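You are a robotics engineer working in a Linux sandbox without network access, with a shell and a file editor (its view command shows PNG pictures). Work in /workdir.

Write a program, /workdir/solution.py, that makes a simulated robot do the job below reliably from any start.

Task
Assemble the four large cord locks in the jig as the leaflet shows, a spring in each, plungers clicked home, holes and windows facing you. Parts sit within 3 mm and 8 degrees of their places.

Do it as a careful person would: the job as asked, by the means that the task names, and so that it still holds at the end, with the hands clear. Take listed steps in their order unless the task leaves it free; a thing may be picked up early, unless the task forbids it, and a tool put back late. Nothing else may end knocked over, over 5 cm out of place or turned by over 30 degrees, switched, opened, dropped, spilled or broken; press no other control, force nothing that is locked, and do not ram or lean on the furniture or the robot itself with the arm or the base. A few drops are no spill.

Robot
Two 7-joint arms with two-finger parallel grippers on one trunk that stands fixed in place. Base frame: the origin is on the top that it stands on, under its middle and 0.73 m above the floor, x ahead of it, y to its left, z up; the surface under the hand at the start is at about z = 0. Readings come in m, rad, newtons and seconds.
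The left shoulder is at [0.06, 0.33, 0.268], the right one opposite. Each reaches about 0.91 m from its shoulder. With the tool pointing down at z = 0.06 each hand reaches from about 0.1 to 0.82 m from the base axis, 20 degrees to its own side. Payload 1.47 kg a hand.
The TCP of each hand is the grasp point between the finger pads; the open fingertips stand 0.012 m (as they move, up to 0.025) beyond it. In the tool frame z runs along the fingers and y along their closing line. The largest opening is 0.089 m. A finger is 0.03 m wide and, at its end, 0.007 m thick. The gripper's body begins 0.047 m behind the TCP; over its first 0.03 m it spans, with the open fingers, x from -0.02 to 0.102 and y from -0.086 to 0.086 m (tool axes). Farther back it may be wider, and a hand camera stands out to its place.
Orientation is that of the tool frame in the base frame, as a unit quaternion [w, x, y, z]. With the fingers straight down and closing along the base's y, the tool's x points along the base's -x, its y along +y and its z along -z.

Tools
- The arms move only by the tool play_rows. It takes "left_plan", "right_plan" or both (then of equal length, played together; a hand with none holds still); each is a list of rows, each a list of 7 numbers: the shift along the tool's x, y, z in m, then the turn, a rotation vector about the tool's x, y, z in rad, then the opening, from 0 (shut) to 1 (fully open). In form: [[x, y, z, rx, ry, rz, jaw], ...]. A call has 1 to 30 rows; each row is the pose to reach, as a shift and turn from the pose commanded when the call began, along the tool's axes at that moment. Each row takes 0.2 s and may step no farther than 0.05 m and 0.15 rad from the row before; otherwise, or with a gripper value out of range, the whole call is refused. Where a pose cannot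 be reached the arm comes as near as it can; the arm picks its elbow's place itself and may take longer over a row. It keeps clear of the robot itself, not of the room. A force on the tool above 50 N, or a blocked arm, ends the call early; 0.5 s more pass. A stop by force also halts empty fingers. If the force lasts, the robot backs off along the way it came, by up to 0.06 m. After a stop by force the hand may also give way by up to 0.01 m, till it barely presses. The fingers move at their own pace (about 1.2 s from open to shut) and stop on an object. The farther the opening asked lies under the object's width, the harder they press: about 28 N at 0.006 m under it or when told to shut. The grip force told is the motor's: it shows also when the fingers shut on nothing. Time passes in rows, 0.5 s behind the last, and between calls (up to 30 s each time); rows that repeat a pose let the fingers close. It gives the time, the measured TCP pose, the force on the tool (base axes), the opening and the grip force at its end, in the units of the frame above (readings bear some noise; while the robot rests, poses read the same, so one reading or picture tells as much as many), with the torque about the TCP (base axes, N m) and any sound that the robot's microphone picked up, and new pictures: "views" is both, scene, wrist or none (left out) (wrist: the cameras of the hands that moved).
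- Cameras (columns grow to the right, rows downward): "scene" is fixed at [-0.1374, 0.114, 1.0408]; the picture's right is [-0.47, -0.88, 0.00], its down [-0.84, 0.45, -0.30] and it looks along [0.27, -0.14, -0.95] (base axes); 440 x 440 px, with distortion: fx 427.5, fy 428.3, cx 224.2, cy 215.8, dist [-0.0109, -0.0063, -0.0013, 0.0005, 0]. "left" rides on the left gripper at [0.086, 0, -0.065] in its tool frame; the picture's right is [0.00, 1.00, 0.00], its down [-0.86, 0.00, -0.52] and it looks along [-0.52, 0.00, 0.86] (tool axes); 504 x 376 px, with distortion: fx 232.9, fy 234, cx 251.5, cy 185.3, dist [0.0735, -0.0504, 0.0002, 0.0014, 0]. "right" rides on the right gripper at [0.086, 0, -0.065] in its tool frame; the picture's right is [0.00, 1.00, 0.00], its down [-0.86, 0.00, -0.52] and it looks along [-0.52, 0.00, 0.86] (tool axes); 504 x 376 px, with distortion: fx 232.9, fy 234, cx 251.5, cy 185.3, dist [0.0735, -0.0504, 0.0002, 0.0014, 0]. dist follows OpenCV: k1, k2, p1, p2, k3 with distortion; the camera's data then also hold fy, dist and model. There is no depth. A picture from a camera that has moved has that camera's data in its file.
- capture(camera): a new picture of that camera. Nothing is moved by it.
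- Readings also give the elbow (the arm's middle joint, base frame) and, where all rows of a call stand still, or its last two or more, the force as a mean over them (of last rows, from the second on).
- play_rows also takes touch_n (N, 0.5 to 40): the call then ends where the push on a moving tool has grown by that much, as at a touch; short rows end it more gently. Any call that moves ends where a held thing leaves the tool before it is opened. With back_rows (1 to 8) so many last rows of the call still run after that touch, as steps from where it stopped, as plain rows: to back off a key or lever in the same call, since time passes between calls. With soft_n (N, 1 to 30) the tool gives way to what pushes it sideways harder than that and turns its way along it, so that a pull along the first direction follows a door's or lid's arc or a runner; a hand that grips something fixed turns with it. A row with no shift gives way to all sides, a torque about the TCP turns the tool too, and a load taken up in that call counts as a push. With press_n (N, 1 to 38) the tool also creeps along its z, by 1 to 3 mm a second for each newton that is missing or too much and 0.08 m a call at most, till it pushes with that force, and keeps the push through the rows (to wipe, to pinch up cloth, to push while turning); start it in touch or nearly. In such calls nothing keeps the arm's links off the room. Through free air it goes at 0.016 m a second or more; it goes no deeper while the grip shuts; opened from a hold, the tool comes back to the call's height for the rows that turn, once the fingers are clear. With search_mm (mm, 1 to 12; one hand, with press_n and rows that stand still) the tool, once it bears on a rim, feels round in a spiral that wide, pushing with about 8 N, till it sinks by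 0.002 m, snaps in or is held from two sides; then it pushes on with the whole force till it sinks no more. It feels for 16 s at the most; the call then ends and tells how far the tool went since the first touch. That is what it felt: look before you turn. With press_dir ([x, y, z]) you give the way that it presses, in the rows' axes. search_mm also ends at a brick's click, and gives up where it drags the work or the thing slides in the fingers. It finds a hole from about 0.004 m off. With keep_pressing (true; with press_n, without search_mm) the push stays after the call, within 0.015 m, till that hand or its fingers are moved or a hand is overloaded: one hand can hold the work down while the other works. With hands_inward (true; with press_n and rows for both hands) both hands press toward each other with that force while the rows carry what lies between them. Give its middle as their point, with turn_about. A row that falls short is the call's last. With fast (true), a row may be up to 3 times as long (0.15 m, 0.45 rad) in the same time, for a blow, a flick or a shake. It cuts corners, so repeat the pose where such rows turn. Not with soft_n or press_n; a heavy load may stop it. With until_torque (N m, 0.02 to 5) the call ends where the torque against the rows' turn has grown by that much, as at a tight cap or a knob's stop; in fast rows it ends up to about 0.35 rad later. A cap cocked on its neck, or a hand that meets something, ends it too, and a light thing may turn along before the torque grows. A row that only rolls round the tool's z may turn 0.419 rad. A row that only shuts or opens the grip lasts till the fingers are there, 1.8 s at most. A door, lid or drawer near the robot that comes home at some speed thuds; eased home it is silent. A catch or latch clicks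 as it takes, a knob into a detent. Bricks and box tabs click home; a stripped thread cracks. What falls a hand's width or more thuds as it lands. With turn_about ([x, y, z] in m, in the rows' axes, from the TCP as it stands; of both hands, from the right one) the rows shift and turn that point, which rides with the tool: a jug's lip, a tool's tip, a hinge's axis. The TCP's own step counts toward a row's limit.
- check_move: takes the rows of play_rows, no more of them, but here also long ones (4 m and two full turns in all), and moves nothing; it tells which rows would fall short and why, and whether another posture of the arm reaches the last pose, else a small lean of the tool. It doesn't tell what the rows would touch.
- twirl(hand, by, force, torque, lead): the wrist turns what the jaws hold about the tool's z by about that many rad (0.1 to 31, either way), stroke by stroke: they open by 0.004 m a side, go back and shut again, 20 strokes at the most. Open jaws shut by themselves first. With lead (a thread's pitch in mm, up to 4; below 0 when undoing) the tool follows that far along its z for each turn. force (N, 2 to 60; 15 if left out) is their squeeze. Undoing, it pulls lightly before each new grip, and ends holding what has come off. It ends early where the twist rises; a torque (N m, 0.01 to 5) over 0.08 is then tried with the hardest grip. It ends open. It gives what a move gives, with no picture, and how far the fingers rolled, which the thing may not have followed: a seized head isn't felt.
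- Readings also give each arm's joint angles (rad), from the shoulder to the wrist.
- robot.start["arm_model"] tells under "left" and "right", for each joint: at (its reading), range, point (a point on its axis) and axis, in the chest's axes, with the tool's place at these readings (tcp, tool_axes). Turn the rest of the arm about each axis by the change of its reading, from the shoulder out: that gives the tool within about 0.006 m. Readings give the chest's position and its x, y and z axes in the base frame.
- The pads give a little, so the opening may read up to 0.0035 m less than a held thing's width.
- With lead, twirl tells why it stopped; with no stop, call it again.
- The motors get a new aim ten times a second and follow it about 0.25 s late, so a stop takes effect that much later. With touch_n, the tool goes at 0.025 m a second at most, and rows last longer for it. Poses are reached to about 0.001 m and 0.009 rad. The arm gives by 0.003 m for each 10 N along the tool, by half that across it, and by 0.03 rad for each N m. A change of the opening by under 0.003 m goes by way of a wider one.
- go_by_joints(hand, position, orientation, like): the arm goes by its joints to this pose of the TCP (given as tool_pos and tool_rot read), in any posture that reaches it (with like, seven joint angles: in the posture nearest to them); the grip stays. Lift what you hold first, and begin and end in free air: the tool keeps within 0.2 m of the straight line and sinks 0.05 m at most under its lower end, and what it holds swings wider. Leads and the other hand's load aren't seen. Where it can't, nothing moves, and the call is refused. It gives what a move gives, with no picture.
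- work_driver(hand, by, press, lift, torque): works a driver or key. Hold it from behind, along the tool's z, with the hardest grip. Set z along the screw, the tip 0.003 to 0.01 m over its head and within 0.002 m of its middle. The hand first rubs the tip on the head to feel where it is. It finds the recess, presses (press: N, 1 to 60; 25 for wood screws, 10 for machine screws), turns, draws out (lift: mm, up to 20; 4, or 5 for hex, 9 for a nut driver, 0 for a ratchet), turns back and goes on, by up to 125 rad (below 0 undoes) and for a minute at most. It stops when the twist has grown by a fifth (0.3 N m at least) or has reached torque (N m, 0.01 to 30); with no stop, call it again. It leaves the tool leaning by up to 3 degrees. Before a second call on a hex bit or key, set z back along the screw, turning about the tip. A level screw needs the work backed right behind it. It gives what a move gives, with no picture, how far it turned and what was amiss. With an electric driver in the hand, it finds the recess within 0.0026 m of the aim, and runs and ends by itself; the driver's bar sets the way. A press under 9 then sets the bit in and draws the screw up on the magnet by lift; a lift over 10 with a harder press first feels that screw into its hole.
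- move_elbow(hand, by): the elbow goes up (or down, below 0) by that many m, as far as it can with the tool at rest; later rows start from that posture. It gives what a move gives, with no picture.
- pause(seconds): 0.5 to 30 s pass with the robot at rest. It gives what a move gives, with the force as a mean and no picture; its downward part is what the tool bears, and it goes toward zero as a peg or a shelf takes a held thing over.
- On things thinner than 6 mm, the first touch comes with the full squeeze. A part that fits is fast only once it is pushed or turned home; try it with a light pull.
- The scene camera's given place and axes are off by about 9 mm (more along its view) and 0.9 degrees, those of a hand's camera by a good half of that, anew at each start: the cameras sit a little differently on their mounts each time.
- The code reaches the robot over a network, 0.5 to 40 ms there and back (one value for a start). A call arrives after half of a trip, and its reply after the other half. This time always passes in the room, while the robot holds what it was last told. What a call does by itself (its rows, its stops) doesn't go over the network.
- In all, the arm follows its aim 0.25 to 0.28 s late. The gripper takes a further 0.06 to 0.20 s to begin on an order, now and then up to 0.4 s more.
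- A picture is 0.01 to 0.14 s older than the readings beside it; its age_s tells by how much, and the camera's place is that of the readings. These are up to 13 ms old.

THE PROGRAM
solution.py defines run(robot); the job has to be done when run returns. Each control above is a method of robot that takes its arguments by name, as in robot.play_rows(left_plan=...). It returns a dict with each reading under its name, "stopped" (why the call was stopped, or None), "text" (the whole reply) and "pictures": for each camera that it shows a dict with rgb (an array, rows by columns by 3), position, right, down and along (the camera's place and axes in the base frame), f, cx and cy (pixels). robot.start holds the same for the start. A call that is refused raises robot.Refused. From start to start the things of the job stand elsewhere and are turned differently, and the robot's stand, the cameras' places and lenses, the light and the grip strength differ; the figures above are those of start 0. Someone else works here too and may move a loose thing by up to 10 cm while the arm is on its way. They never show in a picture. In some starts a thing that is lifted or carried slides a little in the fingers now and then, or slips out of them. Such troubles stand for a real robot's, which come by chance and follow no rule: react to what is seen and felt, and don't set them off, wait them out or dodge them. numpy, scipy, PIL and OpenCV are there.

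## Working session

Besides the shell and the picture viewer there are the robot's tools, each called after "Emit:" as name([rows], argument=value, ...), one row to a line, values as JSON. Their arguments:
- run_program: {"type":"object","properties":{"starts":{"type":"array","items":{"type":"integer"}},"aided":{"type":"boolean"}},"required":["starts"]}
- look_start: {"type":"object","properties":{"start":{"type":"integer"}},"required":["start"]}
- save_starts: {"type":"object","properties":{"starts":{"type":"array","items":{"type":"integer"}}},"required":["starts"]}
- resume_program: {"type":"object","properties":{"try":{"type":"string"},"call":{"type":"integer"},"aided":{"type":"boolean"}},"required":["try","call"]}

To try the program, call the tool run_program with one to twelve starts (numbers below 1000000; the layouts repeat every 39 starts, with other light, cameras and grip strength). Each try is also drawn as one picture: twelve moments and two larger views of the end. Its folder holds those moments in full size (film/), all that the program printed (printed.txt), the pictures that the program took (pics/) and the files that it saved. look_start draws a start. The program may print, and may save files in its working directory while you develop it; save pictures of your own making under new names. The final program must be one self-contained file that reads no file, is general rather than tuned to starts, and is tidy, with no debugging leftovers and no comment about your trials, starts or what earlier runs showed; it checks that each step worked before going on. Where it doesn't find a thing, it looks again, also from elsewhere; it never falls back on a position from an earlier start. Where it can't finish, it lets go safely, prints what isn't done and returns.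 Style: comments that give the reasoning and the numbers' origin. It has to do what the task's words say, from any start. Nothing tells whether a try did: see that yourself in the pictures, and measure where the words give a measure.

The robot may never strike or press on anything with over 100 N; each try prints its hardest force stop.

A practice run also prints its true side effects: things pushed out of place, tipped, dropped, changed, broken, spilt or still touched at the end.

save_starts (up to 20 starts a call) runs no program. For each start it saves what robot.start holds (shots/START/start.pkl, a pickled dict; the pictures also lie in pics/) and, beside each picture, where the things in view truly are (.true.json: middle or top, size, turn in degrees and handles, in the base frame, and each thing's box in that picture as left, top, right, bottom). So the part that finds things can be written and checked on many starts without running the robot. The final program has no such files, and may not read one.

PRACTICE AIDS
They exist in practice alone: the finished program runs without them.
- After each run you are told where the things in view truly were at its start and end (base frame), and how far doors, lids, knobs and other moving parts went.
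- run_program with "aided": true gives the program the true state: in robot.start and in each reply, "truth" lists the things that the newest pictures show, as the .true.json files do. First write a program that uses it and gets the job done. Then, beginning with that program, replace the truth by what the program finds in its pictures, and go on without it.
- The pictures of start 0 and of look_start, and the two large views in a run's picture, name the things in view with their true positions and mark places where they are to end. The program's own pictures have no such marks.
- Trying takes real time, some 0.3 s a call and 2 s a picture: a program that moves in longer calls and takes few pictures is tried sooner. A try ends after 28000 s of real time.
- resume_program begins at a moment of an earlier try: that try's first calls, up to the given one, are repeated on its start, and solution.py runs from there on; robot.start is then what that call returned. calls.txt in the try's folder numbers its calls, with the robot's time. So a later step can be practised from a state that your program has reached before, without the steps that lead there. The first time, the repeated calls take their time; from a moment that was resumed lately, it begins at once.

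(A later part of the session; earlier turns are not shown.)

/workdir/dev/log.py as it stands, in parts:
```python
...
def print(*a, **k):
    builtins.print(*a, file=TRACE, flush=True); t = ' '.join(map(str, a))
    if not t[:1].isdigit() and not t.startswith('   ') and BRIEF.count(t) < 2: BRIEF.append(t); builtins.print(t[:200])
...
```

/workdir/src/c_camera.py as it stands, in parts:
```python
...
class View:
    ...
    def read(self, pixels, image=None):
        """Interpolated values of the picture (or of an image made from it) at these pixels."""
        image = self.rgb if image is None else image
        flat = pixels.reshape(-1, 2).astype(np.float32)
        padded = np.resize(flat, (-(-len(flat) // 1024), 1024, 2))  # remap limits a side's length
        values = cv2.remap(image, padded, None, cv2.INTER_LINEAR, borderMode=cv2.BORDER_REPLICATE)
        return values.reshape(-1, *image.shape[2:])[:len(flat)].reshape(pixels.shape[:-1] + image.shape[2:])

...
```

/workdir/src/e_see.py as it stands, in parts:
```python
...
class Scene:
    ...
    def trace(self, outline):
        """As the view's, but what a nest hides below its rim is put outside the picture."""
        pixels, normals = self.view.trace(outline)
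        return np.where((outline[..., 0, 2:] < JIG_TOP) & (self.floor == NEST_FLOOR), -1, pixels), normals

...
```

Emit:
run_program(starts=[195,198,199,204,209,214,215,222], aided=true)

```text
start 195: the program ran to its end; ended at 530 s after 218 calls; force stops 0; side effects: none; picture: runs/035_start195/film.png
truly, at the start (base frame, m): large lock shell middle [0.104, 0.074, 0.011], turned 163.0 degrees; large lock shell middle [0.387, 0.218, 0.011], turned 64.0 degrees; large lock shell middle [0.123, 0.195, 0.011], turned 102.0 degrees; large lock shell middle [0.215, 0.179, 0.011], turned -106.0 degrees; large lock plunger middle [0.351, -0.046, 0.01], turned 6.0 degrees; large lock plunger middle [0.128, -0.235, 0.01], turned -15.0 degrees; large lock plunger middle [0.222, 0.06, 0.01], turned -4.0 degrees; large lock plunger middle [0.467, -0.182, 0.01], turned 71.0 degrees; stock carton middle [0.585, 0.353, 0.147], turned -85.0 degrees; stock carton middle [0.585, 0.347, 0.105], turned -89.0 degrees; cord lock leaflet middle [0.55, 0.067, 0.133], turned -88.0 degrees; stock carton middle [0.585, 0.353, 0.063], turned -93.0 degrees; stock carton middle [0.585, 0.347, 0.021], turned -88.0 degrees; spring block middle [0.36, 0.07, 0.006], turned -90.0 degrees; cord spool middle [0.575, -0.2, 0.038], turned -160.0 degrees
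truly, at the end (base frame, m): large lock shell middle [0.364, 0.271, 0.011], turned -155.0 degrees; large lock shell middle [0.387, 0.218, 0.011], turned 64.0 degrees; large lock shell middle [0.265, 0.145, 0.026], turned -90.0 degrees; large lock shell middle [0.265, 0.096, 0.026], turned -87.0 degrees; large lock plunger middle [0.351, -0.046, 0.01], turned 6.0 degrees; large lock plunger middle [0.128, -0.235, 0.01], turned -15.0 degrees; large lock plunger middle [0.222, 0.06, 0.01], turned -4.0 degrees; large lock plunger middle [0.467, -0.182, 0.01], turned 71.0 degrees; buckle leaflet middle [0.554, -0.63, 0.133], turned -90.0 degrees; blue buckle body middle [0.376, -0.393, 0.006], turned -84.0 degrees; stock carton middle [0.585, 0.353, 0.147], turned -85.0 degrees; black buckle body middle [0.294, -0.392, 0.007], turned -82.0 degrees; stock carton middle [0.585, 0.347, 0.105], turned -89.0 degrees; red buckle body middle [0.203, -0.392, 0.006], turned -80.0 degrees; cord spool middle [0.555, -0.355, 0.038], turned -52.0 degrees; stock carton middle [0.585, 0.353, 0.063], turned -93.0 degrees
Setback: the black shell slipped out of the fingers.
The shell in nest 1 does not sit right; taking it out again.
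Setback: the beige shell slipped out of the fingers.
The shell in nest 2 does not sit right; taking it out again.
All four locks are assembled.

start 198: the program ran to its end; ended at 431 s after 185 calls; force stops 0; side effects: none; picture: runs/035_start198/film.png
truly, at the start (base frame, m): large lock shell middle [0.451, 0.58, 0.011], turned -152.0 degrees; lock spring middle [0.235, 0.413, 0.007], turned -124.0 degrees; large lock shell middle [0.376, 0.73, 0.011], turned -111.0 degrees; lock spring middle [0.244, 0.194, 0.007], turned -56.0 degrees; large lock shell middle [0.454, 0.644, 0.011], turned 76.0 degrees; lock spring middle [0.283, 0.472, 0.007], turned -145.0 degrees; large lock shell middle [0.232, 0.504, 0.011], turned -166.0 degrees; large lock plunger middle [0.353, 0.381, 0.01], turned -77.0 degrees; large lock plunger middle [0.399, 0.062, 0.01], turned -77.0 degrees; large lock plunger middle [0.328, 0.172, 0.01], turned -136.0 degrees; large lock plunger middle [0.343, 0.249, 0.01], turned 85.0 degrees; yellow buckle body middle [0.344, 0.03, 0.006], turned -104.0 degrees; black buckle body middle [0.344, -0.042, 0.007], turned -82.0 degrees; blue buckle body middle [0.426, -0.043, 0.006], turned -84.0 degrees; green buckle body middle [0.263, 0.033, 0.006], turned -95.0 degrees; red buckle body middle [0.253, -0.042, 0.006], turned -80.0 degrees
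truly, at the end (base frame, m): large lock shell middle [0.243, 0.654, 0.011], turned -126.0 degrees; lock spring middle [0.235, 0.413, 0.007], turned -124.0 degrees; large lock shell middle [0.376, 0.73, 0.011], turned -111.0 degrees; lock spring middle [0.244, 0.194, 0.007], turned -56.0 degrees; large lock shell middle [0.315, 0.496, 0.026], turned -89.0 degrees; large lock shell middle [0.316, 0.444, 0.026], turned -90.0 degrees; lock spring middle [0.089, 0.137, 0.007], turned -160.0 degrees; large lock plunger middle [0.353, 0.381, 0.01], turned -77.0 degrees; large lock plunger middle [0.399, 0.062, 0.01], turned -77.0 degrees; large lock plunger middle [0.328, 0.172, 0.01], turned -136.0 degrees; large lock plunger middle [0.343, 0.249, 0.01], turned 85.0 degrees; stock carton middle [0.635, 0.703, 0.147], turned -85.0 degrees; stock carton middle [0.635, 0.697, 0.105], turned -89.0 degrees; buckle leaflet middle [0.604, -0.28, 0.133], turned -90.0 degrees; spring block middle [0.41, 0.42, 0.006], turned -90.0 degrees; stock carton middle [0.635, 0.703, 0.063], turned -93.0 degrees
Setback: the black shell slipped out of the fingers.
The shell in nest 1 does not sit right; taking it out again.
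Setback: the beige shell slipped out of the fingers.
The shell in nest 2 does not sit right; taking it out again.
All four locks are assembled.

start 199: the program ran to its end; ended at 633 s after 254 calls; force stops 0; side effects: none; picture: runs/035_start199/film.png
truly, at the start (base frame, m): large lock shell middle [0.243, 0.474, 0.011], turned -110.0 degrees; lock spring middle [0.394, 0.324, 0.007], turned 102.0 degrees; large lock shell middle [0.171, 0.541, 0.011], turned -162.0 degrees; lock spring middle [0.294, 0.235, 0.007], turned 14.0 degrees; large lock shell middle [0.324, 0.73, 0.011], turned 45.0 degrees; large lock shell middle [0.408, 0.6, 0.011], turned -129.0 degrees; large lock plunger middle [0.444, 0.291, 0.01], turned -61.0 degrees; large lock plunger middle [0.455, 0.478, 0.01], turned 69.0 degrees; large lock plunger middle [0.352, 0.116, 0.01], turned -160.0 degrees; large lock plunger middle [0.162, 0.314, 0.01], turned 120.0 degrees; yellow buckle body middle [0.344, 0.03, 0.006], turned -104.0 degrees; black buckle body middle [0.344, -0.042, 0.007], turned -82.0 degrees; blue buckle body middle [0.426, -0.043, 0.006], turned -84.0 degrees; green buckle body middle [0.263, 0.033, 0.006], turned -95.0 degrees; red buckle body middle [0.253, -0.042, 0.006], turned -80.0 degrees; cord spool middle [0.605, -0.005, 0.038], turned -52.0 degrees
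truly, at the end (base frame, m): large lock shell middle [0.315, 0.495, 0.026], turned 90.0 degrees; lock spring middle [0.394, 0.324, 0.007], turned 102.0 degrees; large lock shell middle [0.27, 0.433, 0.013], turned 66.0 degrees; lock spring middle [0.294, 0.235, 0.007], turned 14.0 degrees; lock spring middle [0.413, 0.262, 0.007], turned 62.0 degrees; lock spring middle [0.274, 0.562, 0.007], turned -53.0 degrees; large lock plunger middle [0.444, 0.291, 0.01], turned -61.0 degrees; large lock plunger middle [0.455, 0.478, 0.01], turned 69.0 degrees; large lock plunger middle [0.352, 0.116, 0.01], turned -160.0 degrees; large lock plunger middle [0.162, 0.314, 0.01], turned 120.0 degrees; stock carton middle [0.635, 0.703, 0.147], turned -85.0 degrees; stock carton middle [0.635, 0.697, 0.105], turned -89.0 degrees; buckle leaflet middle [0.604, -0.28, 0.133], turned -90.0 degrees; spring block middle [0.41, 0.42, 0.006], turned -90.0 degrees; stock carton middle [0.635, 0.703, 0.063], turned -93.0 degrees; cord lock leaflet middle [0.592, 0.416, 0.133], turned -91.0 degrees
Setback: the black shell slipped out of the fingers.
Setback: the beige shell slipped out of the fingers.
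The shell in nest 2 does not sit right; taking it out again.
Setback: the black shell is not as it was.
The shell in nest 2 does not sit right; taking it out again.
Setback: the black shell is not as it was.
Setback: the fingers got no proper hold of the black shell.
Setback: the fingers got no proper hold of the black shell.
Not done: the shell of lock 2.

start 204: the program ran to its end; ended at 507 s after 217 calls; force stops 0; side effects: none; picture: runs/035_start204/film.png
truly, at the start (base frame, m): large lock shell middle [0.191, 0.511, 0.011], turned 149.0 degrees; lock spring middle [0.194, 0.288, 0.007], turned 99.0 degrees; large lock shell middle [0.344, 0.522, 0.011], turned 129.0 degrees; lock spring middle [0.191, 0.185, 0.007], turned -69.0 degrees; large lock shell middle [0.336, 0.435, 0.011], turned 83.0 degrees; lock spring middle [0.421, 0.064, 0.007], turned -22.0 degrees; large lock shell middle [0.27, 0.487, 0.011], turned 172.0 degrees; lock spring middle [0.421, 0.014, 0.007], turned -98.0 degrees; large lock plunger middle [0.382, -0.077, 0.01], turned -22.0 degrees; large lock plunger middle [0.205, 0.35, 0.01], turned -53.0 degrees; large lock plunger middle [0.466, 0.289, 0.01], turned 64.0 degrees; large lock plunger middle [0.48, -0.083, 0.01], turned -49.0 degrees; cord spool middle [0.625, -0.05, 0.038], turned -160.0 degrees; stock carton middle [0.635, 0.503, 0.147], turned -85.0 degrees; cord lock leaflet middle [0.604, 0.22, 0.133], turned -90.0 degrees; stock carton middle [0.635, 0.497, 0.105], turned -89.0 degrees
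truly, at the end (base frame, m): large lock shell middle [0.191, 0.511, 0.011], turned 149.0 degrees; lock spring middle [0.194, 0.288, 0.007], turned 99.0 degrees; large lock shell middle [0.344, 0.522, 0.011], turned 129.0 degrees; lock spring middle [0.191, 0.185, 0.007], turned -69.0 degrees; large lock shell middle [0.314, 0.295, 0.026], turned 87.0 degrees; large lock shell middle [0.315, 0.244, 0.026], turned -90.0 degrees; large lock plunger middle [0.382, -0.077, 0.01], turned -22.0 degrees; large lock plunger middle [0.205, 0.35, 0.01], turned -53.0 degrees; large lock plunger middle [0.466, 0.289, 0.01], turned 64.0 degrees; large lock plunger middle [0.48, -0.083, 0.01], turned -49.0 degrees; stock carton middle [0.635, 0.503, 0.147], turned -85.0 degrees; buckle leaflet middle [0.604, -0.48, 0.133], turned -90.0 degrees; stock carton middle [0.635, 0.497, 0.105], turned -89.0 degrees; stock carton middle [0.635, 0.503, 0.063], turned -93.0 degrees; stock carton middle [0.635, 0.497, 0.021], turned -88.0 degrees
Setback: the black shell slipped out of the fingers.
The shell in nest 1 does not sit right; taking it out again.
The black shell in nest 1 is turned by -31 degrees; turning it back.
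The black shell in nest 1 is turned by -36 degrees; turning it back.
The black shell in nest 1 is turned by -33 degrees; turning it back.
Setback: the beige shell slipped out of the fingers.
The shell in nest 2 does not sit right; taking it out again.
All four locks are assembled.

start 209: the program ran to its end; ended at 640 s after 251 calls; force stops 0; side effects: none; picture: runs/035_start209/film.png
truly, at the start (base frame, m): large lock shell middle [0.235, 0.54, 0.011], turned 54.0 degrees; lock spring middle [0.339, 0.242, 0.007], turned -85.0 degrees; large lock shell middle [0.394, 0.585, 0.011], turned 57.0 degrees; lock spring middle [0.439, 0.327, 0.007], turned 85.0 degrees; large lock shell middle [0.258, 0.372, 0.011], turned 113.0 degrees; lock spring middle [0.352, 0.277, 0.007], turned -76.0 degrees; large lock shell middle [0.204, 0.637, 0.011], turned -29.0 degrees; lock spring middle [0.479, 0.337, 0.007], turned -141.0 degrees; large lock plunger middle [0.392, 0.234, 0.01], turned -172.0 degrees; large lock plunger middle [0.25, 0.286, 0.01], turned -16.0 degrees; large lock plunger middle [0.404, 0.151, 0.01], turned 6.0 degrees; large lock plunger middle [0.209, 0.208, 0.01], turned 59.0 degrees; cord spool middle [0.605, -0.005, 0.038], turned -52.0 degrees; blue buckle body middle [0.426, -0.043, 0.006], turned -84.0 degrees; yellow buckle body middle [0.344, 0.03, 0.006], turned -104.0 degrees; black buckle body middle [0.344, -0.042, 0.007], turned -82.0 degrees
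truly, at the end (base frame, m): large lock shell middle [0.235, 0.54, 0.011], turned 54.0 degrees; lock spring middle [0.339, 0.242, 0.007], turned -85.0 degrees; large lock shell middle [0.316, 0.444, 0.026], turned -90.0 degrees; lock spring middle [0.439, 0.327, 0.007], turned 85.0 degrees; large lock shell middle [0.363, 0.648, 0.011], turned 88.0 degrees; lock spring middle [0.352, 0.277, 0.007], turned -76.0 degrees; large lock shell middle [0.204, 0.637, 0.011], turned -29.0 degrees; large lock plunger middle [0.392, 0.234, 0.01], turned -172.0 degrees; large lock plunger middle [0.25, 0.286, 0.01], turned -16.0 degrees; large lock plunger middle [0.404, 0.151, 0.01], turned 6.0 degrees; large lock plunger middle [0.209, 0.208, 0.01], turned 59.0 degrees; buckle leaflet middle [0.604, -0.28, 0.133], turned -90.0 degrees; spring block middle [0.41, 0.42, 0.006], turned -90.0 degrees; cord lock leaflet middle [0.608, 0.424, 0.133], turned -90.0 degrees; stock carton middle [0.635, 0.697, 0.021], turned -88.0 degrees
Setback: the black shell slipped out of the fingers.
The shell in nest 1 does not sit right; taking it out again.
Setback: the beige shell is not as it was.
The shell in nest 1 does not sit right; taking it out again.
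Setback: the beige shell is not as it was.
Setback: the fingers got no proper hold of the black shell.
Setback: the black shell is not as it was.
Setback: the fingers got no proper hold of the black shell.
Setback: the beige shell slipped out of the fingers.
The shell in nest 2 does not sit right; taking it out again.
Not done: the shell of lock 1.

start 214: the program ran to its end; ended at 514 s after 218 calls; force stops 0; side effects: none; picture: runs/035_start214/film.png
truly, at the start (base frame, m): large lock shell middle [0.207, 0.334, 0.011], turned 77.0 degrees; large lock shell middle [0.223, 0.232, 0.011], turned 110.0 degrees; large lock shell middle [0.218, -0.118, 0.011], turned 132.0 degrees; large lock shell middle [0.363, 0.34, 0.011], turned -83.0 degrees; lock spring middle [0.256, -0.19, 0.007], turned 80.0 degrees; large lock plunger middle [0.221, 0.041, 0.01], turned 54.0 degrees; large lock plunger middle [0.393, -0.048, 0.01], turned 51.0 degrees; large lock plunger middle [0.182, 0.095, 0.01], turned -128.0 degrees; large lock plunger middle [0.164, 0.036, 0.01], turned 80.0 degrees; cord lock leaflet middle [0.55, 0.075, 0.133], turned -91.0 degrees; spring block middle [0.36, 0.07, 0.006], turned -90.0 degrees; stock carton middle [0.585, 0.353, 0.147], turned -85.0 degrees; stock carton middle [0.585, 0.347, 0.105], turned -89.0 degrees; stock carton middle [0.585, 0.353, 0.063], turned -93.0 degrees; cord spool middle [0.575, -0.2, 0.038], turned -160.0 degrees; stock carton middle [0.585, 0.347, 0.021], turned -88.0 degrees
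truly, at the end (base frame, m): large lock shell middle [0.207, 0.334, 0.011], turned 77.0 degrees; large lock shell middle [0.266, 0.095, 0.026], turned 91.0 degrees; large lock shell middle [0.266, 0.144, 0.026], turned 90.0 degrees; lock spring middle [0.152, -0.096, 0.007], turned -127.0 degrees; large lock shell middle [0.363, 0.34, 0.011], turned -83.0 degrees; large lock plunger middle [0.172, -0.002, 0.01], turned 60.0 degrees; large lock plunger middle [0.393, -0.048, 0.01], turned 51.0 degrees; large lock plunger middle [0.182, 0.095, 0.01], turned -128.0 degrees; large lock plunger middle [0.164, 0.036, 0.01], turned 80.0 degrees; buckle leaflet middle [0.554, -0.63, 0.133], turned -90.0 degrees; stock carton middle [0.585, 0.353, 0.147], turned -85.0 degrees; blue buckle body middle [0.376, -0.393, 0.006], turned -84.0 degrees; black buckle body middle [0.294, -0.392, 0.007], turned -82.0 degrees; stock carton middle [0.585, 0.347, 0.105], turned -89.0 degrees; red buckle body middle [0.203, -0.392, 0.006], turned -80.0 degrees; stock carton middle [0.585, 0.353, 0.063], turned -93.0 degrees
Setback: the black shell slipped out of the fingers.
The black shell in nest 1 is turned by 88 degrees; turning it back.
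Setback: the black shell in nest 1 cannot be gripped.
Setback: there is no shell in nest 1.
Setback: the beige shell slipped out of the fingers.
The shell in nest 2 does not sit right; taking it out again.
All four locks are assembled.

start 215: the program ran to its end; ended at 918 s after 369 calls; force stops 0; side effects: none; picture: runs/035_start215/film.png
truly, at the start (base frame, m): large lock shell middle [0.327, 0.338, 0.011], turned 84.0 degrees; large lock shell middle [0.437, 0.321, 0.011], turned -47.0 degrees; large lock shell middle [0.403, 0.258, 0.011], turned 57.0 degrees; lock spring middle [0.202, 0.165, 0.007], turned -138.0 degrees; large lock shell middle [0.229, 0.065, 0.011], turned -91.0 degrees; large lock plunger middle [0.338, -0.075, 0.01], turned -152.0 degrees; large lock plunger middle [0.35, 0.283, 0.01], turned -26.0 degrees; large lock plunger middle [0.143, 0.184, 0.01], turned 66.0 degrees; large lock plunger middle [0.31, -0.111, 0.01], turned 20.0 degrees; spring block middle [0.41, 0.12, 0.006], turned -90.0 degrees; cord lock leaflet middle [0.604, 0.12, 0.133], turned -90.0 degrees; cord spool middle [0.625, -0.15, 0.038], turned -160.0 degrees; yellow buckle body middle [0.344, -0.27, 0.006], turned -104.0 degrees
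truly, at the end (base frame, m): large lock shell middle [0.327, 0.338, 0.011], turned 84.0 degrees; lock spring middle [0.374, 0.064, 0.003], turned -168.0 degrees; large lock shell middle [0.316, 0.144, 0.028], turned 77.0 degrees; lock spring middle [0.39, 0.22, 0.007], turned -175.0 degrees; large lock shell middle [0.316, 0.195, 0.026], turned 90.0 degrees; large lock shell middle [0.198, 0.033, 0.011], turned 58.0 degrees; large lock plunger middle [0.338, -0.075, 0.01], turned -152.0 degrees; large lock plunger middle [0.35, 0.283, 0.01], turned -26.0 degrees; large lock plunger middle [0.143, 0.184, 0.01], turned 66.0 degrees; large lock plunger middle [0.31, -0.111, 0.01], turned 20.0 degrees; spring block middle [0.41, 0.12, 0.006], turned -90.0 degrees; cord lock leaflet middle [0.604, 0.12, 0.133], turned -90.0 degrees; buckle leaflet middle [0.604, -0.58, 0.133], turned -90.0 degrees; stock carton middle [0.635, 0.397, 0.105], turned -89.0 degrees; stock carton middle [0.635, 0.397, 0.021], turned -88.0 degrees; stock carton middle [0.635, 0.403, 0.063], turned -93.0 degrees
Setback: the black shell slipped out of the fingers.
The shell in nest 1 does not sit right; taking it out again.
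Setback: the beige shell slipped out of the fingers.
Setback: there is no shell in nest 2.
The shell in nest 2 does not sit right; taking it out again.
Setback: the left arm was stopped on its way.
Setback: the left arm was stopped on its way.
Setback: there is no shell in nest 2.
The shell in nest 2 does not sit right; taking it out again.
WATCHDOG

start 222: the program ran to its end; ended at 612 s after 246 calls; force stops 0; side effects: none; picture: runs/035_start222/film.png
truly, at the start (base frame, m): large lock shell middle [0.421, 0.439, 0.011], turned -25.0 degrees; large lock shell middle [0.392, 0.261, 0.011], turned -17.0 degrees; lock spring middle [0.379, -0.011, 0.007], turned 61.0 degrees; large lock shell middle [0.137, 0.196, 0.011], turned 14.0 degrees; lock spring middle [0.391, -0.075, 0.007], turned -90.0 degrees; large lock shell middle [0.209, 0.246, 0.011], turned -127.0 degrees; lock spring middle [0.389, 0.367, 0.007], turned -4.0 degrees; large lock plunger middle [0.222, -0.038, 0.01], turned -121.0 degrees; large lock plunger middle [0.279, 0.263, 0.01], turned 118.0 degrees; large lock plunger middle [0.327, -0.099, 0.01], turned 96.0 degrees; large lock plunger middle [0.264, -0.047, 0.01], turned 34.0 degrees; cord lock leaflet middle [0.604, 0.12, 0.133], turned -90.0 degrees; stock carton middle [0.635, 0.403, 0.147], turned -85.0 degrees; spring block middle [0.41, 0.12, 0.006], turned -90.0 degrees; stock carton middle [0.635, 0.397, 0.105], turned -89.0 degrees; stock carton middle [0.635, 0.403, 0.063], turned -93.0 degrees
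truly, at the end (base frame, m): large lock shell middle [0.421, 0.439, 0.011], turned -25.0 degrees; large lock shell middle [0.211, 0.319, 0.011], turned 71.0 degrees; lock spring middle [0.379, -0.011, 0.007], turned 61.0 degrees; large lock shell middle [0.316, 0.196, 0.026], turned 91.0 degrees; large lock shell middle [0.209, 0.246, 0.011], turned -127.0 degrees; large lock plunger middle [0.222, -0.038, 0.01], turned -121.0 degrees; large lock plunger middle [0.279, 0.263, 0.01], turned 118.0 degrees; large lock plunger middle [0.327, -0.099, 0.01], turned 96.0 degrees; large lock plunger middle [0.264, -0.047, 0.01], turned 34.0 degrees; buckle leaflet middle [0.604, -0.58, 0.133], turned -90.0 degrees; stock carton middle [0.635, 0.403, 0.147], turned -85.0 degrees; stock carton middle [0.635, 0.397, 0.105], turned -89.0 degrees; stock carton middle [0.635, 0.403, 0.063], turned -93.0 degrees
Setback: the black shell slipped out of the fingers.
The black shell in nest 1 is turned by 39 degrees; turning it back.
Setback: the beige shell slipped out of the fingers.
The shell in nest 2 does not sit right; taking it out again.
Setback: the fingers got no proper hold of the black shell.
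The shell in nest 2 does not sit right; taking it out again.
Setback: the black shell is not as it was.
Setback: the fingers got no proper hold of the black shell.
Setback: the black shell is not as it was.
Setback: the beige shell is not as it was.
Not done: the shell of lock 2.
```

```bash
cd /workdir; cat > ev2.py <<'E'
# shell estimates against truth
import sys,re
import numpy as np
L=open(f'runs/{sys.argv[1]}/trace.txt').read().splitlines(); a,b=(int(x) for x in sys.argv[2:4]) if len(sys.argv)>3 else (0,9999); n=0; o=[]; last=None; tr=''
for l in L:
    m=re.match(r'(\d+) \[(\d+)\+([\d.]+)\] (\S*) (.*)',l)
    if m: n=int(m[1])
    if not a<=n<=b: continue
    if m:
        k=m[4].split('/'); p=re.search(r' ([lr]) \d+ \[([^]]*)\] \[([^]]*)\]',m[5]); pp=p and p[1]+','.join(f'{float(x):.0f}' for x in (p[2]+' '+p[3]).split())
        if k[-1]=='set_jaw' and 'grip' in k: o.append(f"{n}:GRIP({pp} {re.search(r' o (\S+) g (\S+)',m[5])[0]})")
        elif k[-1]=='set_jaw': o.append(f"{n}:{'DOWN' if 'set_down' in k else 'PUT'}({pp})\n")
        if k[-1]=='look_somewhere_new': o.append('s')
        if 'stopped' in m[5] and 'touch' not in m[5]: o.append('STOP:'+m[5].split("'stopped': ")[1][:70])
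    elif l.startswith(('Setback','The ')): o.append(f'{n}:'+l[:60]+'\n')
    elif l.startswith('     #'): tr=re.findall(r'shell \[([^]]*)\] y(\S+) t(\d+)',l)
    elif ' add ' in l:
        t=tr and '<%s y%s t%s>'%(','.join('%.0f'%(float(x)*1000) for x in tr[0][0].split(',')),tr[0][1],tr[0][2])
        if t!=last: o.append(t or '<->'); last=t
        if 'NOT' in l: o.append('NO'); continue
        s,r=l.split('->'); ax=re.search(r'axis\[([^]]*)\]',r); y=re.search(r' y(\S+)',r)
        if ax: v=[float(x) for x in ax[1].split()]; d=f't{np.degrees(np.arccos(np.clip(v[2],-1,1))):.0f}a{np.degrees(np.arctan2(v[1],v[0])):.0f}'
        else: d='y'+(y[1] if y else '')
        o.append(f"{n}{r.split()[0][:2]}{r.split()[1][:2]}{re.search(r'] b(\S+)',s)[1]}/{d}")
t=re.sub(' +',' ',' '.join(o)); t=re.sub(r'(?: s){3,}(?= )',lambda m:f' s*{m[0].count("s")}',t)
print(t)
E
for s in 199 209 222; do echo == $s; python ev2.py 035_start$s; done
```

```text
== 199
<243,474,11 y70 t0> 20blsh8.5/y73.6 22blsh8.1/y70.9 24blsh14.9/y70.5 26:GRIP(l242,475,31,161,-0 o 0.027 g 9.8) 33:PUT(l270,494,80,-179,50)
 33:Setback: the black shell slipped out of the fingers.
 s*14 <247,492,11 y-76 t0> 69blsh10.0/y65.8 72blsh10.4/y-74.6 79blsh13.6/y-74.8 81:GRIP(l248,492,33,16,0 o 0.0269 g 9.6) 87:PUT(l314,495,49,-179,0)
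 <315,495,26 y-90 t0> 91blsh17.9/y89.5 94blsh13.3/y89.7 <171,541,11 y18 t0> 96besh2.8/y23.2 99besh5.4/y17.9 101besh11.3/y17.9 103:GRIP(l171,542,32,-72,0 o 0.0269 g 9.7) 111:PUT(l309,444,81,-180,40)
 111:Setback: the beige shell slipped out of the fingers.
 s*10 <270,433,13 y66 t58> 137blsh4.8/t49a0 <315,495,26 y-90 t0> NO <-> NO 145blsh1.8/t37a20 NO 148:The shell in nest 2 does not sit right; taking it out again.
 NO 150:Setback: the black shell is not as it was.
 <270,433,13 y66 t58> 152blsh4.1/t37a20 <315,495,26 y-90 t0> NO <-> NO NO 159:The shell in nest 2 does not sit right; taking it out again.
 NO 161:Setback: the black shell is not as it was.
 <270,433,13 y66 t58> 163blsh3.7/t37a20 <315,495,26 y-90 t0> NO <-> NO 170blsh-3.0/t37a20 173blsh4.7/t37a100 NO 176:The shell in nest 2 does not sit right; taking it out again.
 NO 178:Setback: the black shell is not as it was.
 180blsh3.8/t49a-172 NO <270,433,13 y66 t58> 185blsh2.6/t49a-172 <315,495,26 y-90 t0> 188blsh7.3/t180a-180 <-> NO NO 193:The shell in nest 2 does not sit right; taking it out again.
 195blsh2.6/t180a-180 197:GRIP(l313,444,49,-40,0 o 0.0229 g 0.0) 198:GRIP(l313,444,49,-40,0 o 0.036 g 0.1) 198:Setback: the fingers got no proper hold of the black shell.
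 201blsh5.0/t49a-172 NO <270,433,13 y66 t58> 206blsh3.4/t49a-172 <-> NO <315,495,26 y-90 t0> NO 210:The shell in nest 2 does not sit right; taking it out again.
 <-> 213blsh4.3/t49a-172 213:Setback: the black shell is not as it was.
 216blsh4.4/t49a-172 NO NO <270,433,13 y66 t58> 222blsh1.5/t49a-172 <-> NO 224:The shell in nest 2 does not sit right; taking it out again.
 227blsh0.8/t49a-172 229:GRIP(l312,445,50,8,-0 o 0.0231 g 0.1) 230:GRIP(l312,445,50,8,-0 o 0.036 g 0.0) 230:Setback: the fingers got no proper hold of the black shell.
 233blsh5.5/t49a-172 NO NO <270,433,13 y66 t58> 239blsh4.1/t49a-172 <315,495,26 y-90 t0> 242blsh7.1/t180a-180 <-> NO 246:The shell in nest 2 does not sit right; taking it out again.
 248blsh3.8/t180a-180 250:GRIP(l314,445,50,-110,0 o 0.0227 g 0.1) 251:GRIP(l314,445,49,-110,0 o 0.0362 g 0.1) 251:Setback: the fingers got no proper hold of the black shell.

== 209
<258,372,11 y-67 t0> 23blsh12.4/y-69.6 26blsh11.6/y-68.8 28:GRIP(l260,372,31,-170,6 o 0.0277 g 10.0) 34:PUT(l334,493,81,170,40)
 34:Setback: the black shell slipped out of the fingers.
 s*17 <-> 76blsh6.9/t49a0 NO 81besh-2.1/t49a0 NO NO 86:The shell in nest 1 does not sit right; taking it out again.
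 NO 88:Setback: the beige shell is not as it was.
 90blsh5.9/t49a0 NO NO 97besh-1.0/t49a0 NO 99:The shell in nest 1 does not sit right; taking it out again.
 NO 101:Setback: the beige shell is not as it was.
 103blsh6.5/t49a0 NO 108besh-2.4/t49a0 NO NO 113:The shell in nest 1 does not sit right; taking it out again.
 NO 115:Setback: the beige shell is not as it was.
 117blsh5.8/t49a0 NO 122besh-2.5/t49a0 NO NO 127:The shell in nest 1 does not sit right; taking it out again.
 NO 129:Setback: the beige shell is not as it was.
 131blsh6.3/t49a0 NO 135blsh5.0/t49a172 NO NO 141:The shell in nest 1 does not sit right; taking it out again.
 144blsh5.9/t49a172 146:GRIP(l312,495,50,-8,0 o 0.0228 g 0.0) 147:GRIP(l312,495,50,-8,0 o 0.0357 g 0.0) 147:Setback: the fingers got no proper hold of the black shell.
 150blsh6.0/t49a172 NO 154blsh5.9/t49a79 157blsh6.6/t49a79 159blsh-0.7/t49a79 159:The shell in nest 1 does not sit right; taking it out again.
 NO 161:Setback: the black shell is not as it was.
 163blsh6.2/t49a0 NO 167blsh5.0/t49a172 NO NO 171:The shell in nest 1 does not sit right; taking it out again.
 173blsh5.7/t49a172 175:GRIP(l313,495,49,-8,-0 o 0.0227 g 0.0) 176:GRIP(l313,495,49,-8,-0 o 0.0355 g 0.1) 176:Setback: the fingers got no proper hold of the black shell.
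 <394,585,11 y57 t0> 179besh8.6/y57.7 181besh12.5/y58.1 183:GRIP(l395,585,32,-32,0 o 0.0267 g 9.8) 190:PUT(l340,445,83,180,40)
 190:Setback: the beige shell slipped out of the fingers.
 s*8 <316,443,29 y-71 t61> 212besh1.3/t49a-172 214besh-0.7/t49a-172 216besh2.0/t37a80 218besh3.7/t61a-166 220besh8.0/t61a-166 220:The shell in nest 2 does not sit right; taking it out again.
 222besh8.8/t61a-166 224:GRIP(l315,443,49,44,0 o 0.0269 g 8.6) 229:DOWN(l394,540,35,54,-0)
 <407,544,11 y-55 t0> 232besh4.7/y-69.1 234besh9.1/y-56.9 236besh10.4/y-56.8 238:GRIP(l407,543,33,-147,0 o 0.0273 g 9.7) 243:PUT(l315,444,50,180,0)
 <316,444,26 y-90 t0> 246besh12.6/y88.6 248besh6.1/y88.1
== 222
<137,196,11 y14 t0> 13blsh9.4/y-2.6 15blsh11.2/y15.2 s*14 50blsh11.6/y15.1 52:GRIP(l138,192,31,105,15 o 0.0268 g 11.0) 58:DOWN(l194,96,31,95,15)
 <194,99,11 y5 t0> 61blsh10.8/y4.9 63blsh9.2/y5.3 65:GRIP(l192,100,33,95,0 o 0.027 g 11.2) 71:PUT(l340,193,83,180,40)
 71:Setback: the black shell slipped out of the fingers.
 s*9 <316,195,26 y-50 t0> 97blsh13.5/y-51.5 99blsh13.6/y-51.2 99:The black shell in nest 1 is turned by 39 degrees; turning i
 101blsh13.1/y-51.2 104:GRIP(l315,195,49,-141,0 o 0.0269 g 11.0) 106:PUT(l316,196,49,-180,-0)
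 <316,196,26 y-89 t0> 109blsh14.1/y89.9 <392,261,11 y-17 t0> 111besh5.4/y-17.4 113besh11.4/y-17.5 115:GRIP(l391,260,31,-107,0 o 0.0269 g 11.1) STOP:'stopped in row 16 (left hand): the held thing left the tool; the comm 118:Setback: the beige shell slipped out of the fingers.
 s*9 <-> 139blsh7.4/t37a0 <316,196,26 y-89 t0> NO <-> NO NO 146:The shell in nest 2 does not sit right; taking it out again.
 148blsh-2.9/t37a0 150:GRIP(l325,145,52,-180,15 o 0.0233 g 0.3) 151:GRIP(l324,146,51,-180,15 o 0.0358 g 0.1) 151:Setback: the fingers got no proper hold of the black shell.
 154blsh7.4/t37a0 <316,196,26 y-89 t0> NO <-> NO NO 161:The shell in nest 2 does not sit right; taking it out again.
 NO 163:Setback: the black shell is not as it was.
 165blsh6.5/t37a0 <316,196,26 y-89 t0> NO <-> NO 172blsh4.2/t49a109 175blsh-2.6/t37a100 177blsh-1.7/t49a109 NO 179:The shell in nest 2 does not sit right; taking it out again.
 181blsh5.7/t49a109 183:GRIP(l315,147,49,-70,-0 o 0.0233 g 0.0) 184:GRIP(l315,147,49,-70,-0 o 0.0359 g 0.1) 184:Setback: the fingers got no proper hold of the black shell.
 187blsh7.6/t37a0 <316,196,26 y-89 t0> NO <-> NO NO 194:The shell in nest 2 does not sit right; taking it out again.
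 NO 196:Setback: the black shell is not as it was.
 198blsh7.7/t37a0 NO <316,196,26 y-89 t0> NO <-> NO 205:The shell in nest 2 does not sit right; taking it out again.
 NO 207:Setback: the black shell is not as it was.
 209blsh7.6/t37a20 <316,196,26 y-89 t0> NO <-> NO 216blsh3.3/t37a100 NO 219:The shell in nest 2 does not sit right; taking it out again.
 222blsh4.6/t37a100 224:GRIP(l314,147,50,-80,0 o 0.0226 g 0.0) 225:GRIP(l314,147,50,-80,0 o 0.0359 g 0.1) 225:Setback: the fingers got no proper hold of the black shell.
 228blsh7.6/t37a0 NO NO 235blsh7.0/t37a-120 237blsh-2.9/t37a-120 239besh-2.9/t37a-120 NO 241:The shell in nest 2 does not sit right; taking it out again.
 NO 244:Setback: the beige shell is not as it was.
```

```bash
cd /workdir; for s in 195 198 204 214 215; do echo == $s; python ev2.py 035_start$s; done
```

```text
== 195
<104,74,11 y-17 t0> 16blsh9.7/y-15.3 19blsh9.5/y-15.2 21:GRIP(l104,74,32,90,0 o 0.0275 g 11.6) 27:PUT(l230,141,81,-164,-45)
 27:Setback: the black shell slipped out of the fingers.
 s*18 <262,146,29 y76 t75> 73blsh12.2/t73a-13 76blsh2.4/t73a-25 78blsh6.2/t73a-25 81blsh5.9/t73a-25 81:The shell in nest 1 does not sit right; taking it out again.
 83blsh8.7/t73a-25 85:GRIP(l269,144,52,155,15 o 0.0276 g 11.9) 90:DOWN(l362,291,27,95,-58)
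 <123,195,11 y-78 t0> 98blsh11.2/y89.4 100blsh9.2/y-76.9 102blsh12.6/y-77.9 104blsh8.8/y-77.9 106:GRIP(l135,197,30,-168,33 o 0.0269 g 10.0) STOP:'stopped in row 17 (left hand): the force on the tool changed by as mu STOP:'stopped in row 2 (left hand): the force on the tool changed by as muc 112:DOWN(l201,32,33,-168,33)
 <190,30,11 y-78 t0> 115blsh11.4/y12.9 117blsh10.1/y-77.5 119blsh13.6/y-76.2 121blsh13.2/y-76.2 123:GRIP(l190,30,31,14,0 o 0.0271 g 10.7) 129:PUT(l264,146,50,180,-0)
 <265,145,26 y-90 t0> 132blsh11.9/y-89.9 <215,179,11 y74 t0> 135besh7.0/y58.4 138besh7.7/y77.5 140besh6.4/y72.8 143besh9.4/y72.6 145besh4.3/y75.3 149:GRIP(l221,177,31,165,0 o 0.0265 g 10.8) 154:Setback: the beige shell slipped out of the fingers.
 s*9 <264,97,28 y75 t32> 177besh9.0/t37a0 179besh9.6/t37a0 182besh-1.0/t37a0 184besh6.9/t37a0 184:The shell in nest 2 does not sit right; taking it out again.
 187besh7.1/t37a0 189:GRIP(l272,96,52,-180,15 o 0.0273 g 11.5) STOP:'stopped in row 14 (left hand): the force on the tool changed by as mu STOP:'stopped in row 1 (left hand): the force on the tool changed by as muc 195:DOWN(l338,185,36,-150,-22)
 <344,189,11 y-76 t0> 198besh5.6/y-79.7 200besh4.3/y-79.3 202:GRIP(l343,189,32,-170,-0 o 0.0272 g 10.7) 207:PUT(l264,96,49,-180,-0)
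 <265,96,26 y-87 t0> 210besh7.1/y-50.9 213besh2.0/y-86.8 215besh7.1/y-87.3
== 198
<451,580,11 y28 t0> 21blsh13.4/y27.8 23blsh17.4/y27.6 25:GRIP(l452,580,32,-42,-0 o 0.0273 g 10.4) 31:PUT(l333,499,83,-160,40)
 31:Setback: the black shell slipped out of the fingers.
 s*16 <315,495,26 y-70 t180> 73blsh10.0/t37a0 75blsh8.8/t180a-180 78blsh12.2/t180a-180 80blsh8.8/t180a-180 80:The shell in nest 1 does not sit right; taking it out again.
 82blsh8.9/t180a-180 84:GRIP(l315,495,49,-80,0 o 0.0275 g 11.0) 89:DOWN(l250,666,30,-40,-72)
 <454,644,11 y76 t0> 93blsh12.1/y76.7 96blsh16.8/y76.6 98:GRIP(l456,643,32,-13,-0 o 0.0265 g 8.0) 104:PUT(l314,496,50,-179,0)
 <315,496,26 y-89 t0> 107blsh14.6/y-87.7 109blsh14.3/y-89.5 <232,504,11 y14 t0> 111besh4.8/y16.3 113besh8.8/y15.1 115besh14.2/y15.0 117:GRIP(l232,504,31,-75,-0 o 0.0268 g 8.6) 124:PUT(l334,445,82,-179,40)
 124:Setback: the beige shell slipped out of the fingers.
 s*9 <315,443,29 y43 t75> 147besh3.3/t37a60 149besh2.5/t97a156 NO 154besh1.2/t73a136 156besh8.8/t73a136 156:The shell in nest 2 does not sit right; taking it out again.
 159besh3.9/t73a136 161:GRIP(l309,447,52,-44,15 o 0.0268 g 8.3) 166:DOWN(l400,521,27,-73,-58)
 <396,540,11 y-10 t0> 170besh5.3/y-13.3 172besh12.7/y-11.7 174:GRIP(l396,540,31,-103,0 o 0.0271 g 8.6) 179:PUT(l315,444,49,179,0)
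 <316,444,26 y-90 t0> 182besh10.0/y89.7
== 204
s s <336,435,11 y83 t0> 20blsh11.4/y80.1 22blsh12.7/y81.1 24:GRIP(l335,435,33,170,0 o 0.027 g 9.7) 31:PUT(l334,295,83,179,40)
 31:Setback: the black shell slipped out of the fingers.
 s*16 <317,293,29 y-12 t96> 71blsh6.3/t37a0 73blsh6.1/t49a0 76blsh1.2/t49a0 78blsh6.0/t97a-156 78:The shell in nest 1 does not sit right; taking it out again.
 80blsh6.6/t97a-156 82:GRIP(l316,293,50,24,-0 o 0.0275 g 11.4) 87:DOWN(l400,358,30,74,-72)
 <-> NO 93blsh1.1/y-25.3 <412,329,11 y-25 t0> 95blsh10.8/y-25.3 97blsh14.0/y-25.7 99:GRIP(l411,329,32,-115,-0 o 0.0268 g 10.2) 104:PUT(l314,295,50,-180,-0)
 <315,294,26 y-90 t1> 108blsh13.3/y58.7 108:The black shell in nest 1 is turned by -31 degrees; turning 
 110blsh11.4/y-83.8 112:GRIP(l314,294,49,149,0 o 0.0267 g 11.3) 114:PUT(l313,294,49,143,0)
 <314,294,26 y84 t0> 117blsh13.6/y53.5 117:The black shell in nest 1 is turned by -36 degrees; turning 
 119blsh12.8/y86.4 121:GRIP(l314,294,49,144,0 o 0.027 g 11.5) 123:PUT(l314,294,49,147,0)
 <314,294,26 y87 t0> 126blsh14.0/y57.1 126:The black shell in nest 1 is turned by -33 degrees; turning 
 128blsh12.0/y89.8 130:GRIP(l314,295,50,147,-0 o 0.0269 g 11.1) 132:PUT(l313,296,50,147,-0)
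 <314,295,26 y87 t0> 135blsh14.2/y88.4 137blsh12.5/y86.1 <270,487,11 y-8 t0> 139besh10.4/y-7.1 141besh14.7/y-7.7 143:GRIP(l270,486,31,-97,-0 o 0.0267 g 8.6) 149:PUT(l328,244,82,-180,40)
 149:Setback: the beige shell slipped out of the fingers.
 s*10 <312,245,28 y-88 t50> 176besh1.4/t49a157 <314,295,26 y87 t0> 178besh-2.6/t49a157 <312,245,28 y-88 t50> 181besh8.5/t49a157 183besh7.7/t49a15 183:The shell in nest 2 does not sit right; taking it out again.
 186besh6.8/t49a15 188:GRIP(l320,246,53,-164,15 o 0.0273 g 9.8) STOP:'stopped in row 16 (left hand): the force on the tool changed by as mu STOP:'stopped in row 1 (left hand): the force on the tool changed by as muc 194:DOWN(l380,93,34,-154,-34)
 <392,100,11 y-80 t0> 198besh7.3/y-82.5 201besh7.8/y-82.1 203:GRIP(l390,100,31,-172,0 o 0.0275 g 10.3) STOP:'stopped in row 3 (left hand): the force on the tool changed by as muc 208:PUT(l313,244,49,179,-0)
 <315,244,26 y-90 t0> 212besh6.6/y89.5 214besh4.5/y-89.0
== 214
<218,-118,11 y-48 t0> 15blsh12.2/y-48.6 18blsh16.0/y-48.4 20:GRIP(l217,-118,32,-139,0 o 0.0268 g 10.9) 26:PUT(l261,145,79,179,50)
 26:Setback: the black shell slipped out of the fingers.
 s*18 <246,143,37 y-89 t55> 70blsh5.2/y-1.9 NO NO NO 77:The black shell in nest 1 is turned by 88 degrees; turning i
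 77:Setback: the black shell in nest 1 cannot be gripped.
 80blsh0.1/t37a0 <-> NO 83:Setback: there is no shell in nest 1.
 <246,143,37 y-89 t55> 86blsh4.8/t121a152 88blsh5.2/t61a14 90blsh1.8/t61a-28 92blsh5.2/t49a-15 s*10 119blsh12.6/t49a-15 121:GRIP(l256,140,57,164,25 o 0.0276 g 12.9) STOP:'stopped in row 15 (left hand): the force on the tool changed by as mu STOP:'stopped in row 1 (left hand): the force on the tool changed by as muc 127:DOWN(l358,184,33,-146,-24)
 <-> NO <364,186,11 y-37 t0> 132blsh14.5/y-37.1 134blsh16.8/y-37.4 136:GRIP(l364,186,32,-127,0 o 0.0267 g 10.8) 141:PUT(l265,145,50,-180,0)
 <266,144,26 y-90 t0> 144blsh15.5/y88.0 <223,232,11 y-70 t0> 146besh8.1/y-69.5 148besh9.8/y-69.9 150:GRIP(l230,232,31,171,6 o 0.0271 g 10.5) 157:PUT(l281,85,78,151,40)
 157:Setback: the beige shell slipped out of the fingers.
 s*10 <265,94,28 y65 t57> 181besh5.4/t61a-55 183besh1.9/t49a-47 186besh5.3/t49a-47 188besh2.3/t49a-47 188:The shell in nest 2 does not sit right; taking it out again.
 190besh6.1/t49a-47 STOP:'stopped in row 7 (left hand): the force on the tool changed by as muc 192:GRIP(l272,88,52,133,15 o 0.0268 g 11.0) STOP:'stopped in row 16 (left hand): the force on the tool changed by as mu STOP:'stopped in row 1 (left hand): the force on the tool changed by as muc 198:DOWN(l365,204,35,93,-34)
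 <367,195,11 y37 t0> 202besh6.6/y37.4 204besh7.4/y37.0 206:GRIP(l366,195,31,127,0 o 0.0269 g 11.0) STOP:'stopped in row 3 (left hand): the force on the tool changed by as muc 211:PUT(l265,94,49,-180,-0)
 <266,95,26 y-89 t0> 214besh12.8/y88.3
== 215
<403,258,11 y57 t0> 16blsh11.8/y58.5 18blsh16.7/y58.0 20:GRIP(l403,258,31,-31,0 o 0.0269 g 14.0) 26:PUT(l330,195,80,-180,40)
 26:Setback: the black shell slipped out of the fingers.
 s*17 <315,195,26 y28 t180> 69blsh3.7/t37a160 71blsh4.7/t180a-180 73blsh11.4/t180a-180 76blsh6.4/t180a-180 76:The shell in nest 1 does not sit right; taking it out again.
 79blsh5.8/t180a-180 81:GRIP(l314,195,49,-100,0 o 0.0278 g 16.1) 86:DOWN(l232,-22,29,-100,-72)
 <232,-26,11 y-74 t0> 89blsh13.2/y-76.5 91blsh12.7/y-75.5 93:GRIP(l231,-26,31,-167,0 o 0.0271 g 13.3) 98:PUT(l315,195,49,179,0)
 <316,195,26 y-90 t0> 101blsh12.7/y89.0 <229,65,11 y89 t0> 103besh5.8/y88.7 105besh7.1/y88.8 107:GRIP(l228,65,32,179,0 o 0.0264 g 16.0) 113:PUT(l329,144,83,180,40)
 113:Setback: the beige shell slipped out of the fingers.
 s*12 <313,144,28 y-49 t58> 141besh2.2/t61a180 <316,195,26 y-90 t0> NO 143:Setback: there is no shell in nest 2.
 <437,321,11 y-47 t0> 146besh3.7/y-49.9 148besh10.2/y-47.6 150:GRIP(l438,321,32,40,-0 o 0.0276 g 13.3) STOP:'stopped in row 3 (left hand): the force on the tool changed by as muc STOP:'stopped in row 4 (left hand): the force on the tool changed by as muc 156:PUT(l319,142,60,177,0)
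 <313,146,28 y-42 t65> 159besh0.4/t73a62 161besh5.2/t61a69 <316,195,26 y-90 t0> NO <336,138,37 y61 t58> 166besh2.3/t61a69 <313,146,28 y-42 t65> 168besh1.6/t61a69 168:The shell in nest 2 does not sit right; taking it out again.
 s*9 189besh0.9/t61a69 191:GRIP(l307,150,50,159,0 o 0.0276 g 13.2) STOP:'stopped in row 12 (left hand): the force on the tool changed by as mu 196:DOWN(l409,259,34,179,0)
 <316,142,29 y67 t75> 199blpl0.8/t90a90 <-> NO <415,258,13 y-32 t58> 203besh5.2/t61a83 206besh-0.3/t61a83 208besh2.5/t61a83 211besh4.1/t61a83 s*8 229besh6.3/t61a83 231:GRIP(l416,267,34,-97,25 o 0.0278 g 16.0) 236:DOWN(l417,325,31,-86,-36)
 <416,340,11 y-39 t0> 239besh7.4/y-40.4 241besh10.7/y-40.1 243:GRIP(l415,340,32,-130,0 o 0.0265 g 16.0) 246:Setback: the left arm was stopped on its way.
 251:DOWN(l414,260,32,-150,0)
 <413,261,11 y-62 t0> 254besh5.8/y-62.2 256besh10.3/y-61.9 258:GRIP(l413,261,32,-152,-0 o 0.027 g 14.2) 261:Setback: the left arm was stopped on its way.
 266:DOWN(l415,259,32,150,0)
 <412,262,11 y60 t0> 269besh6.7/y60.2 271besh5.1/y60.0 273:GRIP(l412,262,32,150,0 o 0.0267 g 13.2) STOP:'stopped in row 3 (left hand): the force on the tool changed by as muc STOP:'stopped in row 2 (left hand): the force on the tool changed by as muc 279:PUT(l316,143,62,180,0)
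 <316,144,28 y78 t58> 282besh-0.3/t49a15 NO 284:Setback: there is no shell in nest 2.
 s*4 <381,84,13 y-78 t34> 296besh1.2/t37a-120 298besh3.4/t37a-120 301besh2.9/t37a-120 304besh0.0/t37a-120 s*4 315besh1.9/t37a-120 317:GRIP(l375,83,34,180,1 o 0.0268 g 13.6) 322:DOWN(l389,-0,34,170,0)
 <395,-1,13 y-88 t35> 325besh0.2/t37a-120 327besh3.4/t37a-120 330besh-0.8/t37a-120 332besh6.1/t37a-120 335besh3.9/t37a-120 337:GRIP(l391,-8,32,60,24 o 0.0274 g 16.0) STOP:'stopped in row 14 (left hand): the force on the tool changed by as mu STOP:'stopped in row 1 (left hand): the force on the tool changed by as muc 343:DOWN(l235,-17,32,60,-12)
 <234,-21,11 y89 t0> 346besh5.8/y85.7 348besh13.0/y87.4 350:GRIP(l235,-20,31,-4,-0 o 0.0272 g 13.6) STOP:'stopped in row 3 (left hand): the force on the tool changed by as muc STOP:'stopped in row 3 (left hand): the force on the tool changed by as muc 357:PUT(l315,144,61,178,0)
 <316,144,28 y77 t58> 360besh-0.3/t49a15 362besh-1.3/t49a141 364besh-1.2/t49a141 366besh2.4/t49a141 369besh3.2/t61a138 369:The shell in nest 2 does not sit right; taking it out again.
```

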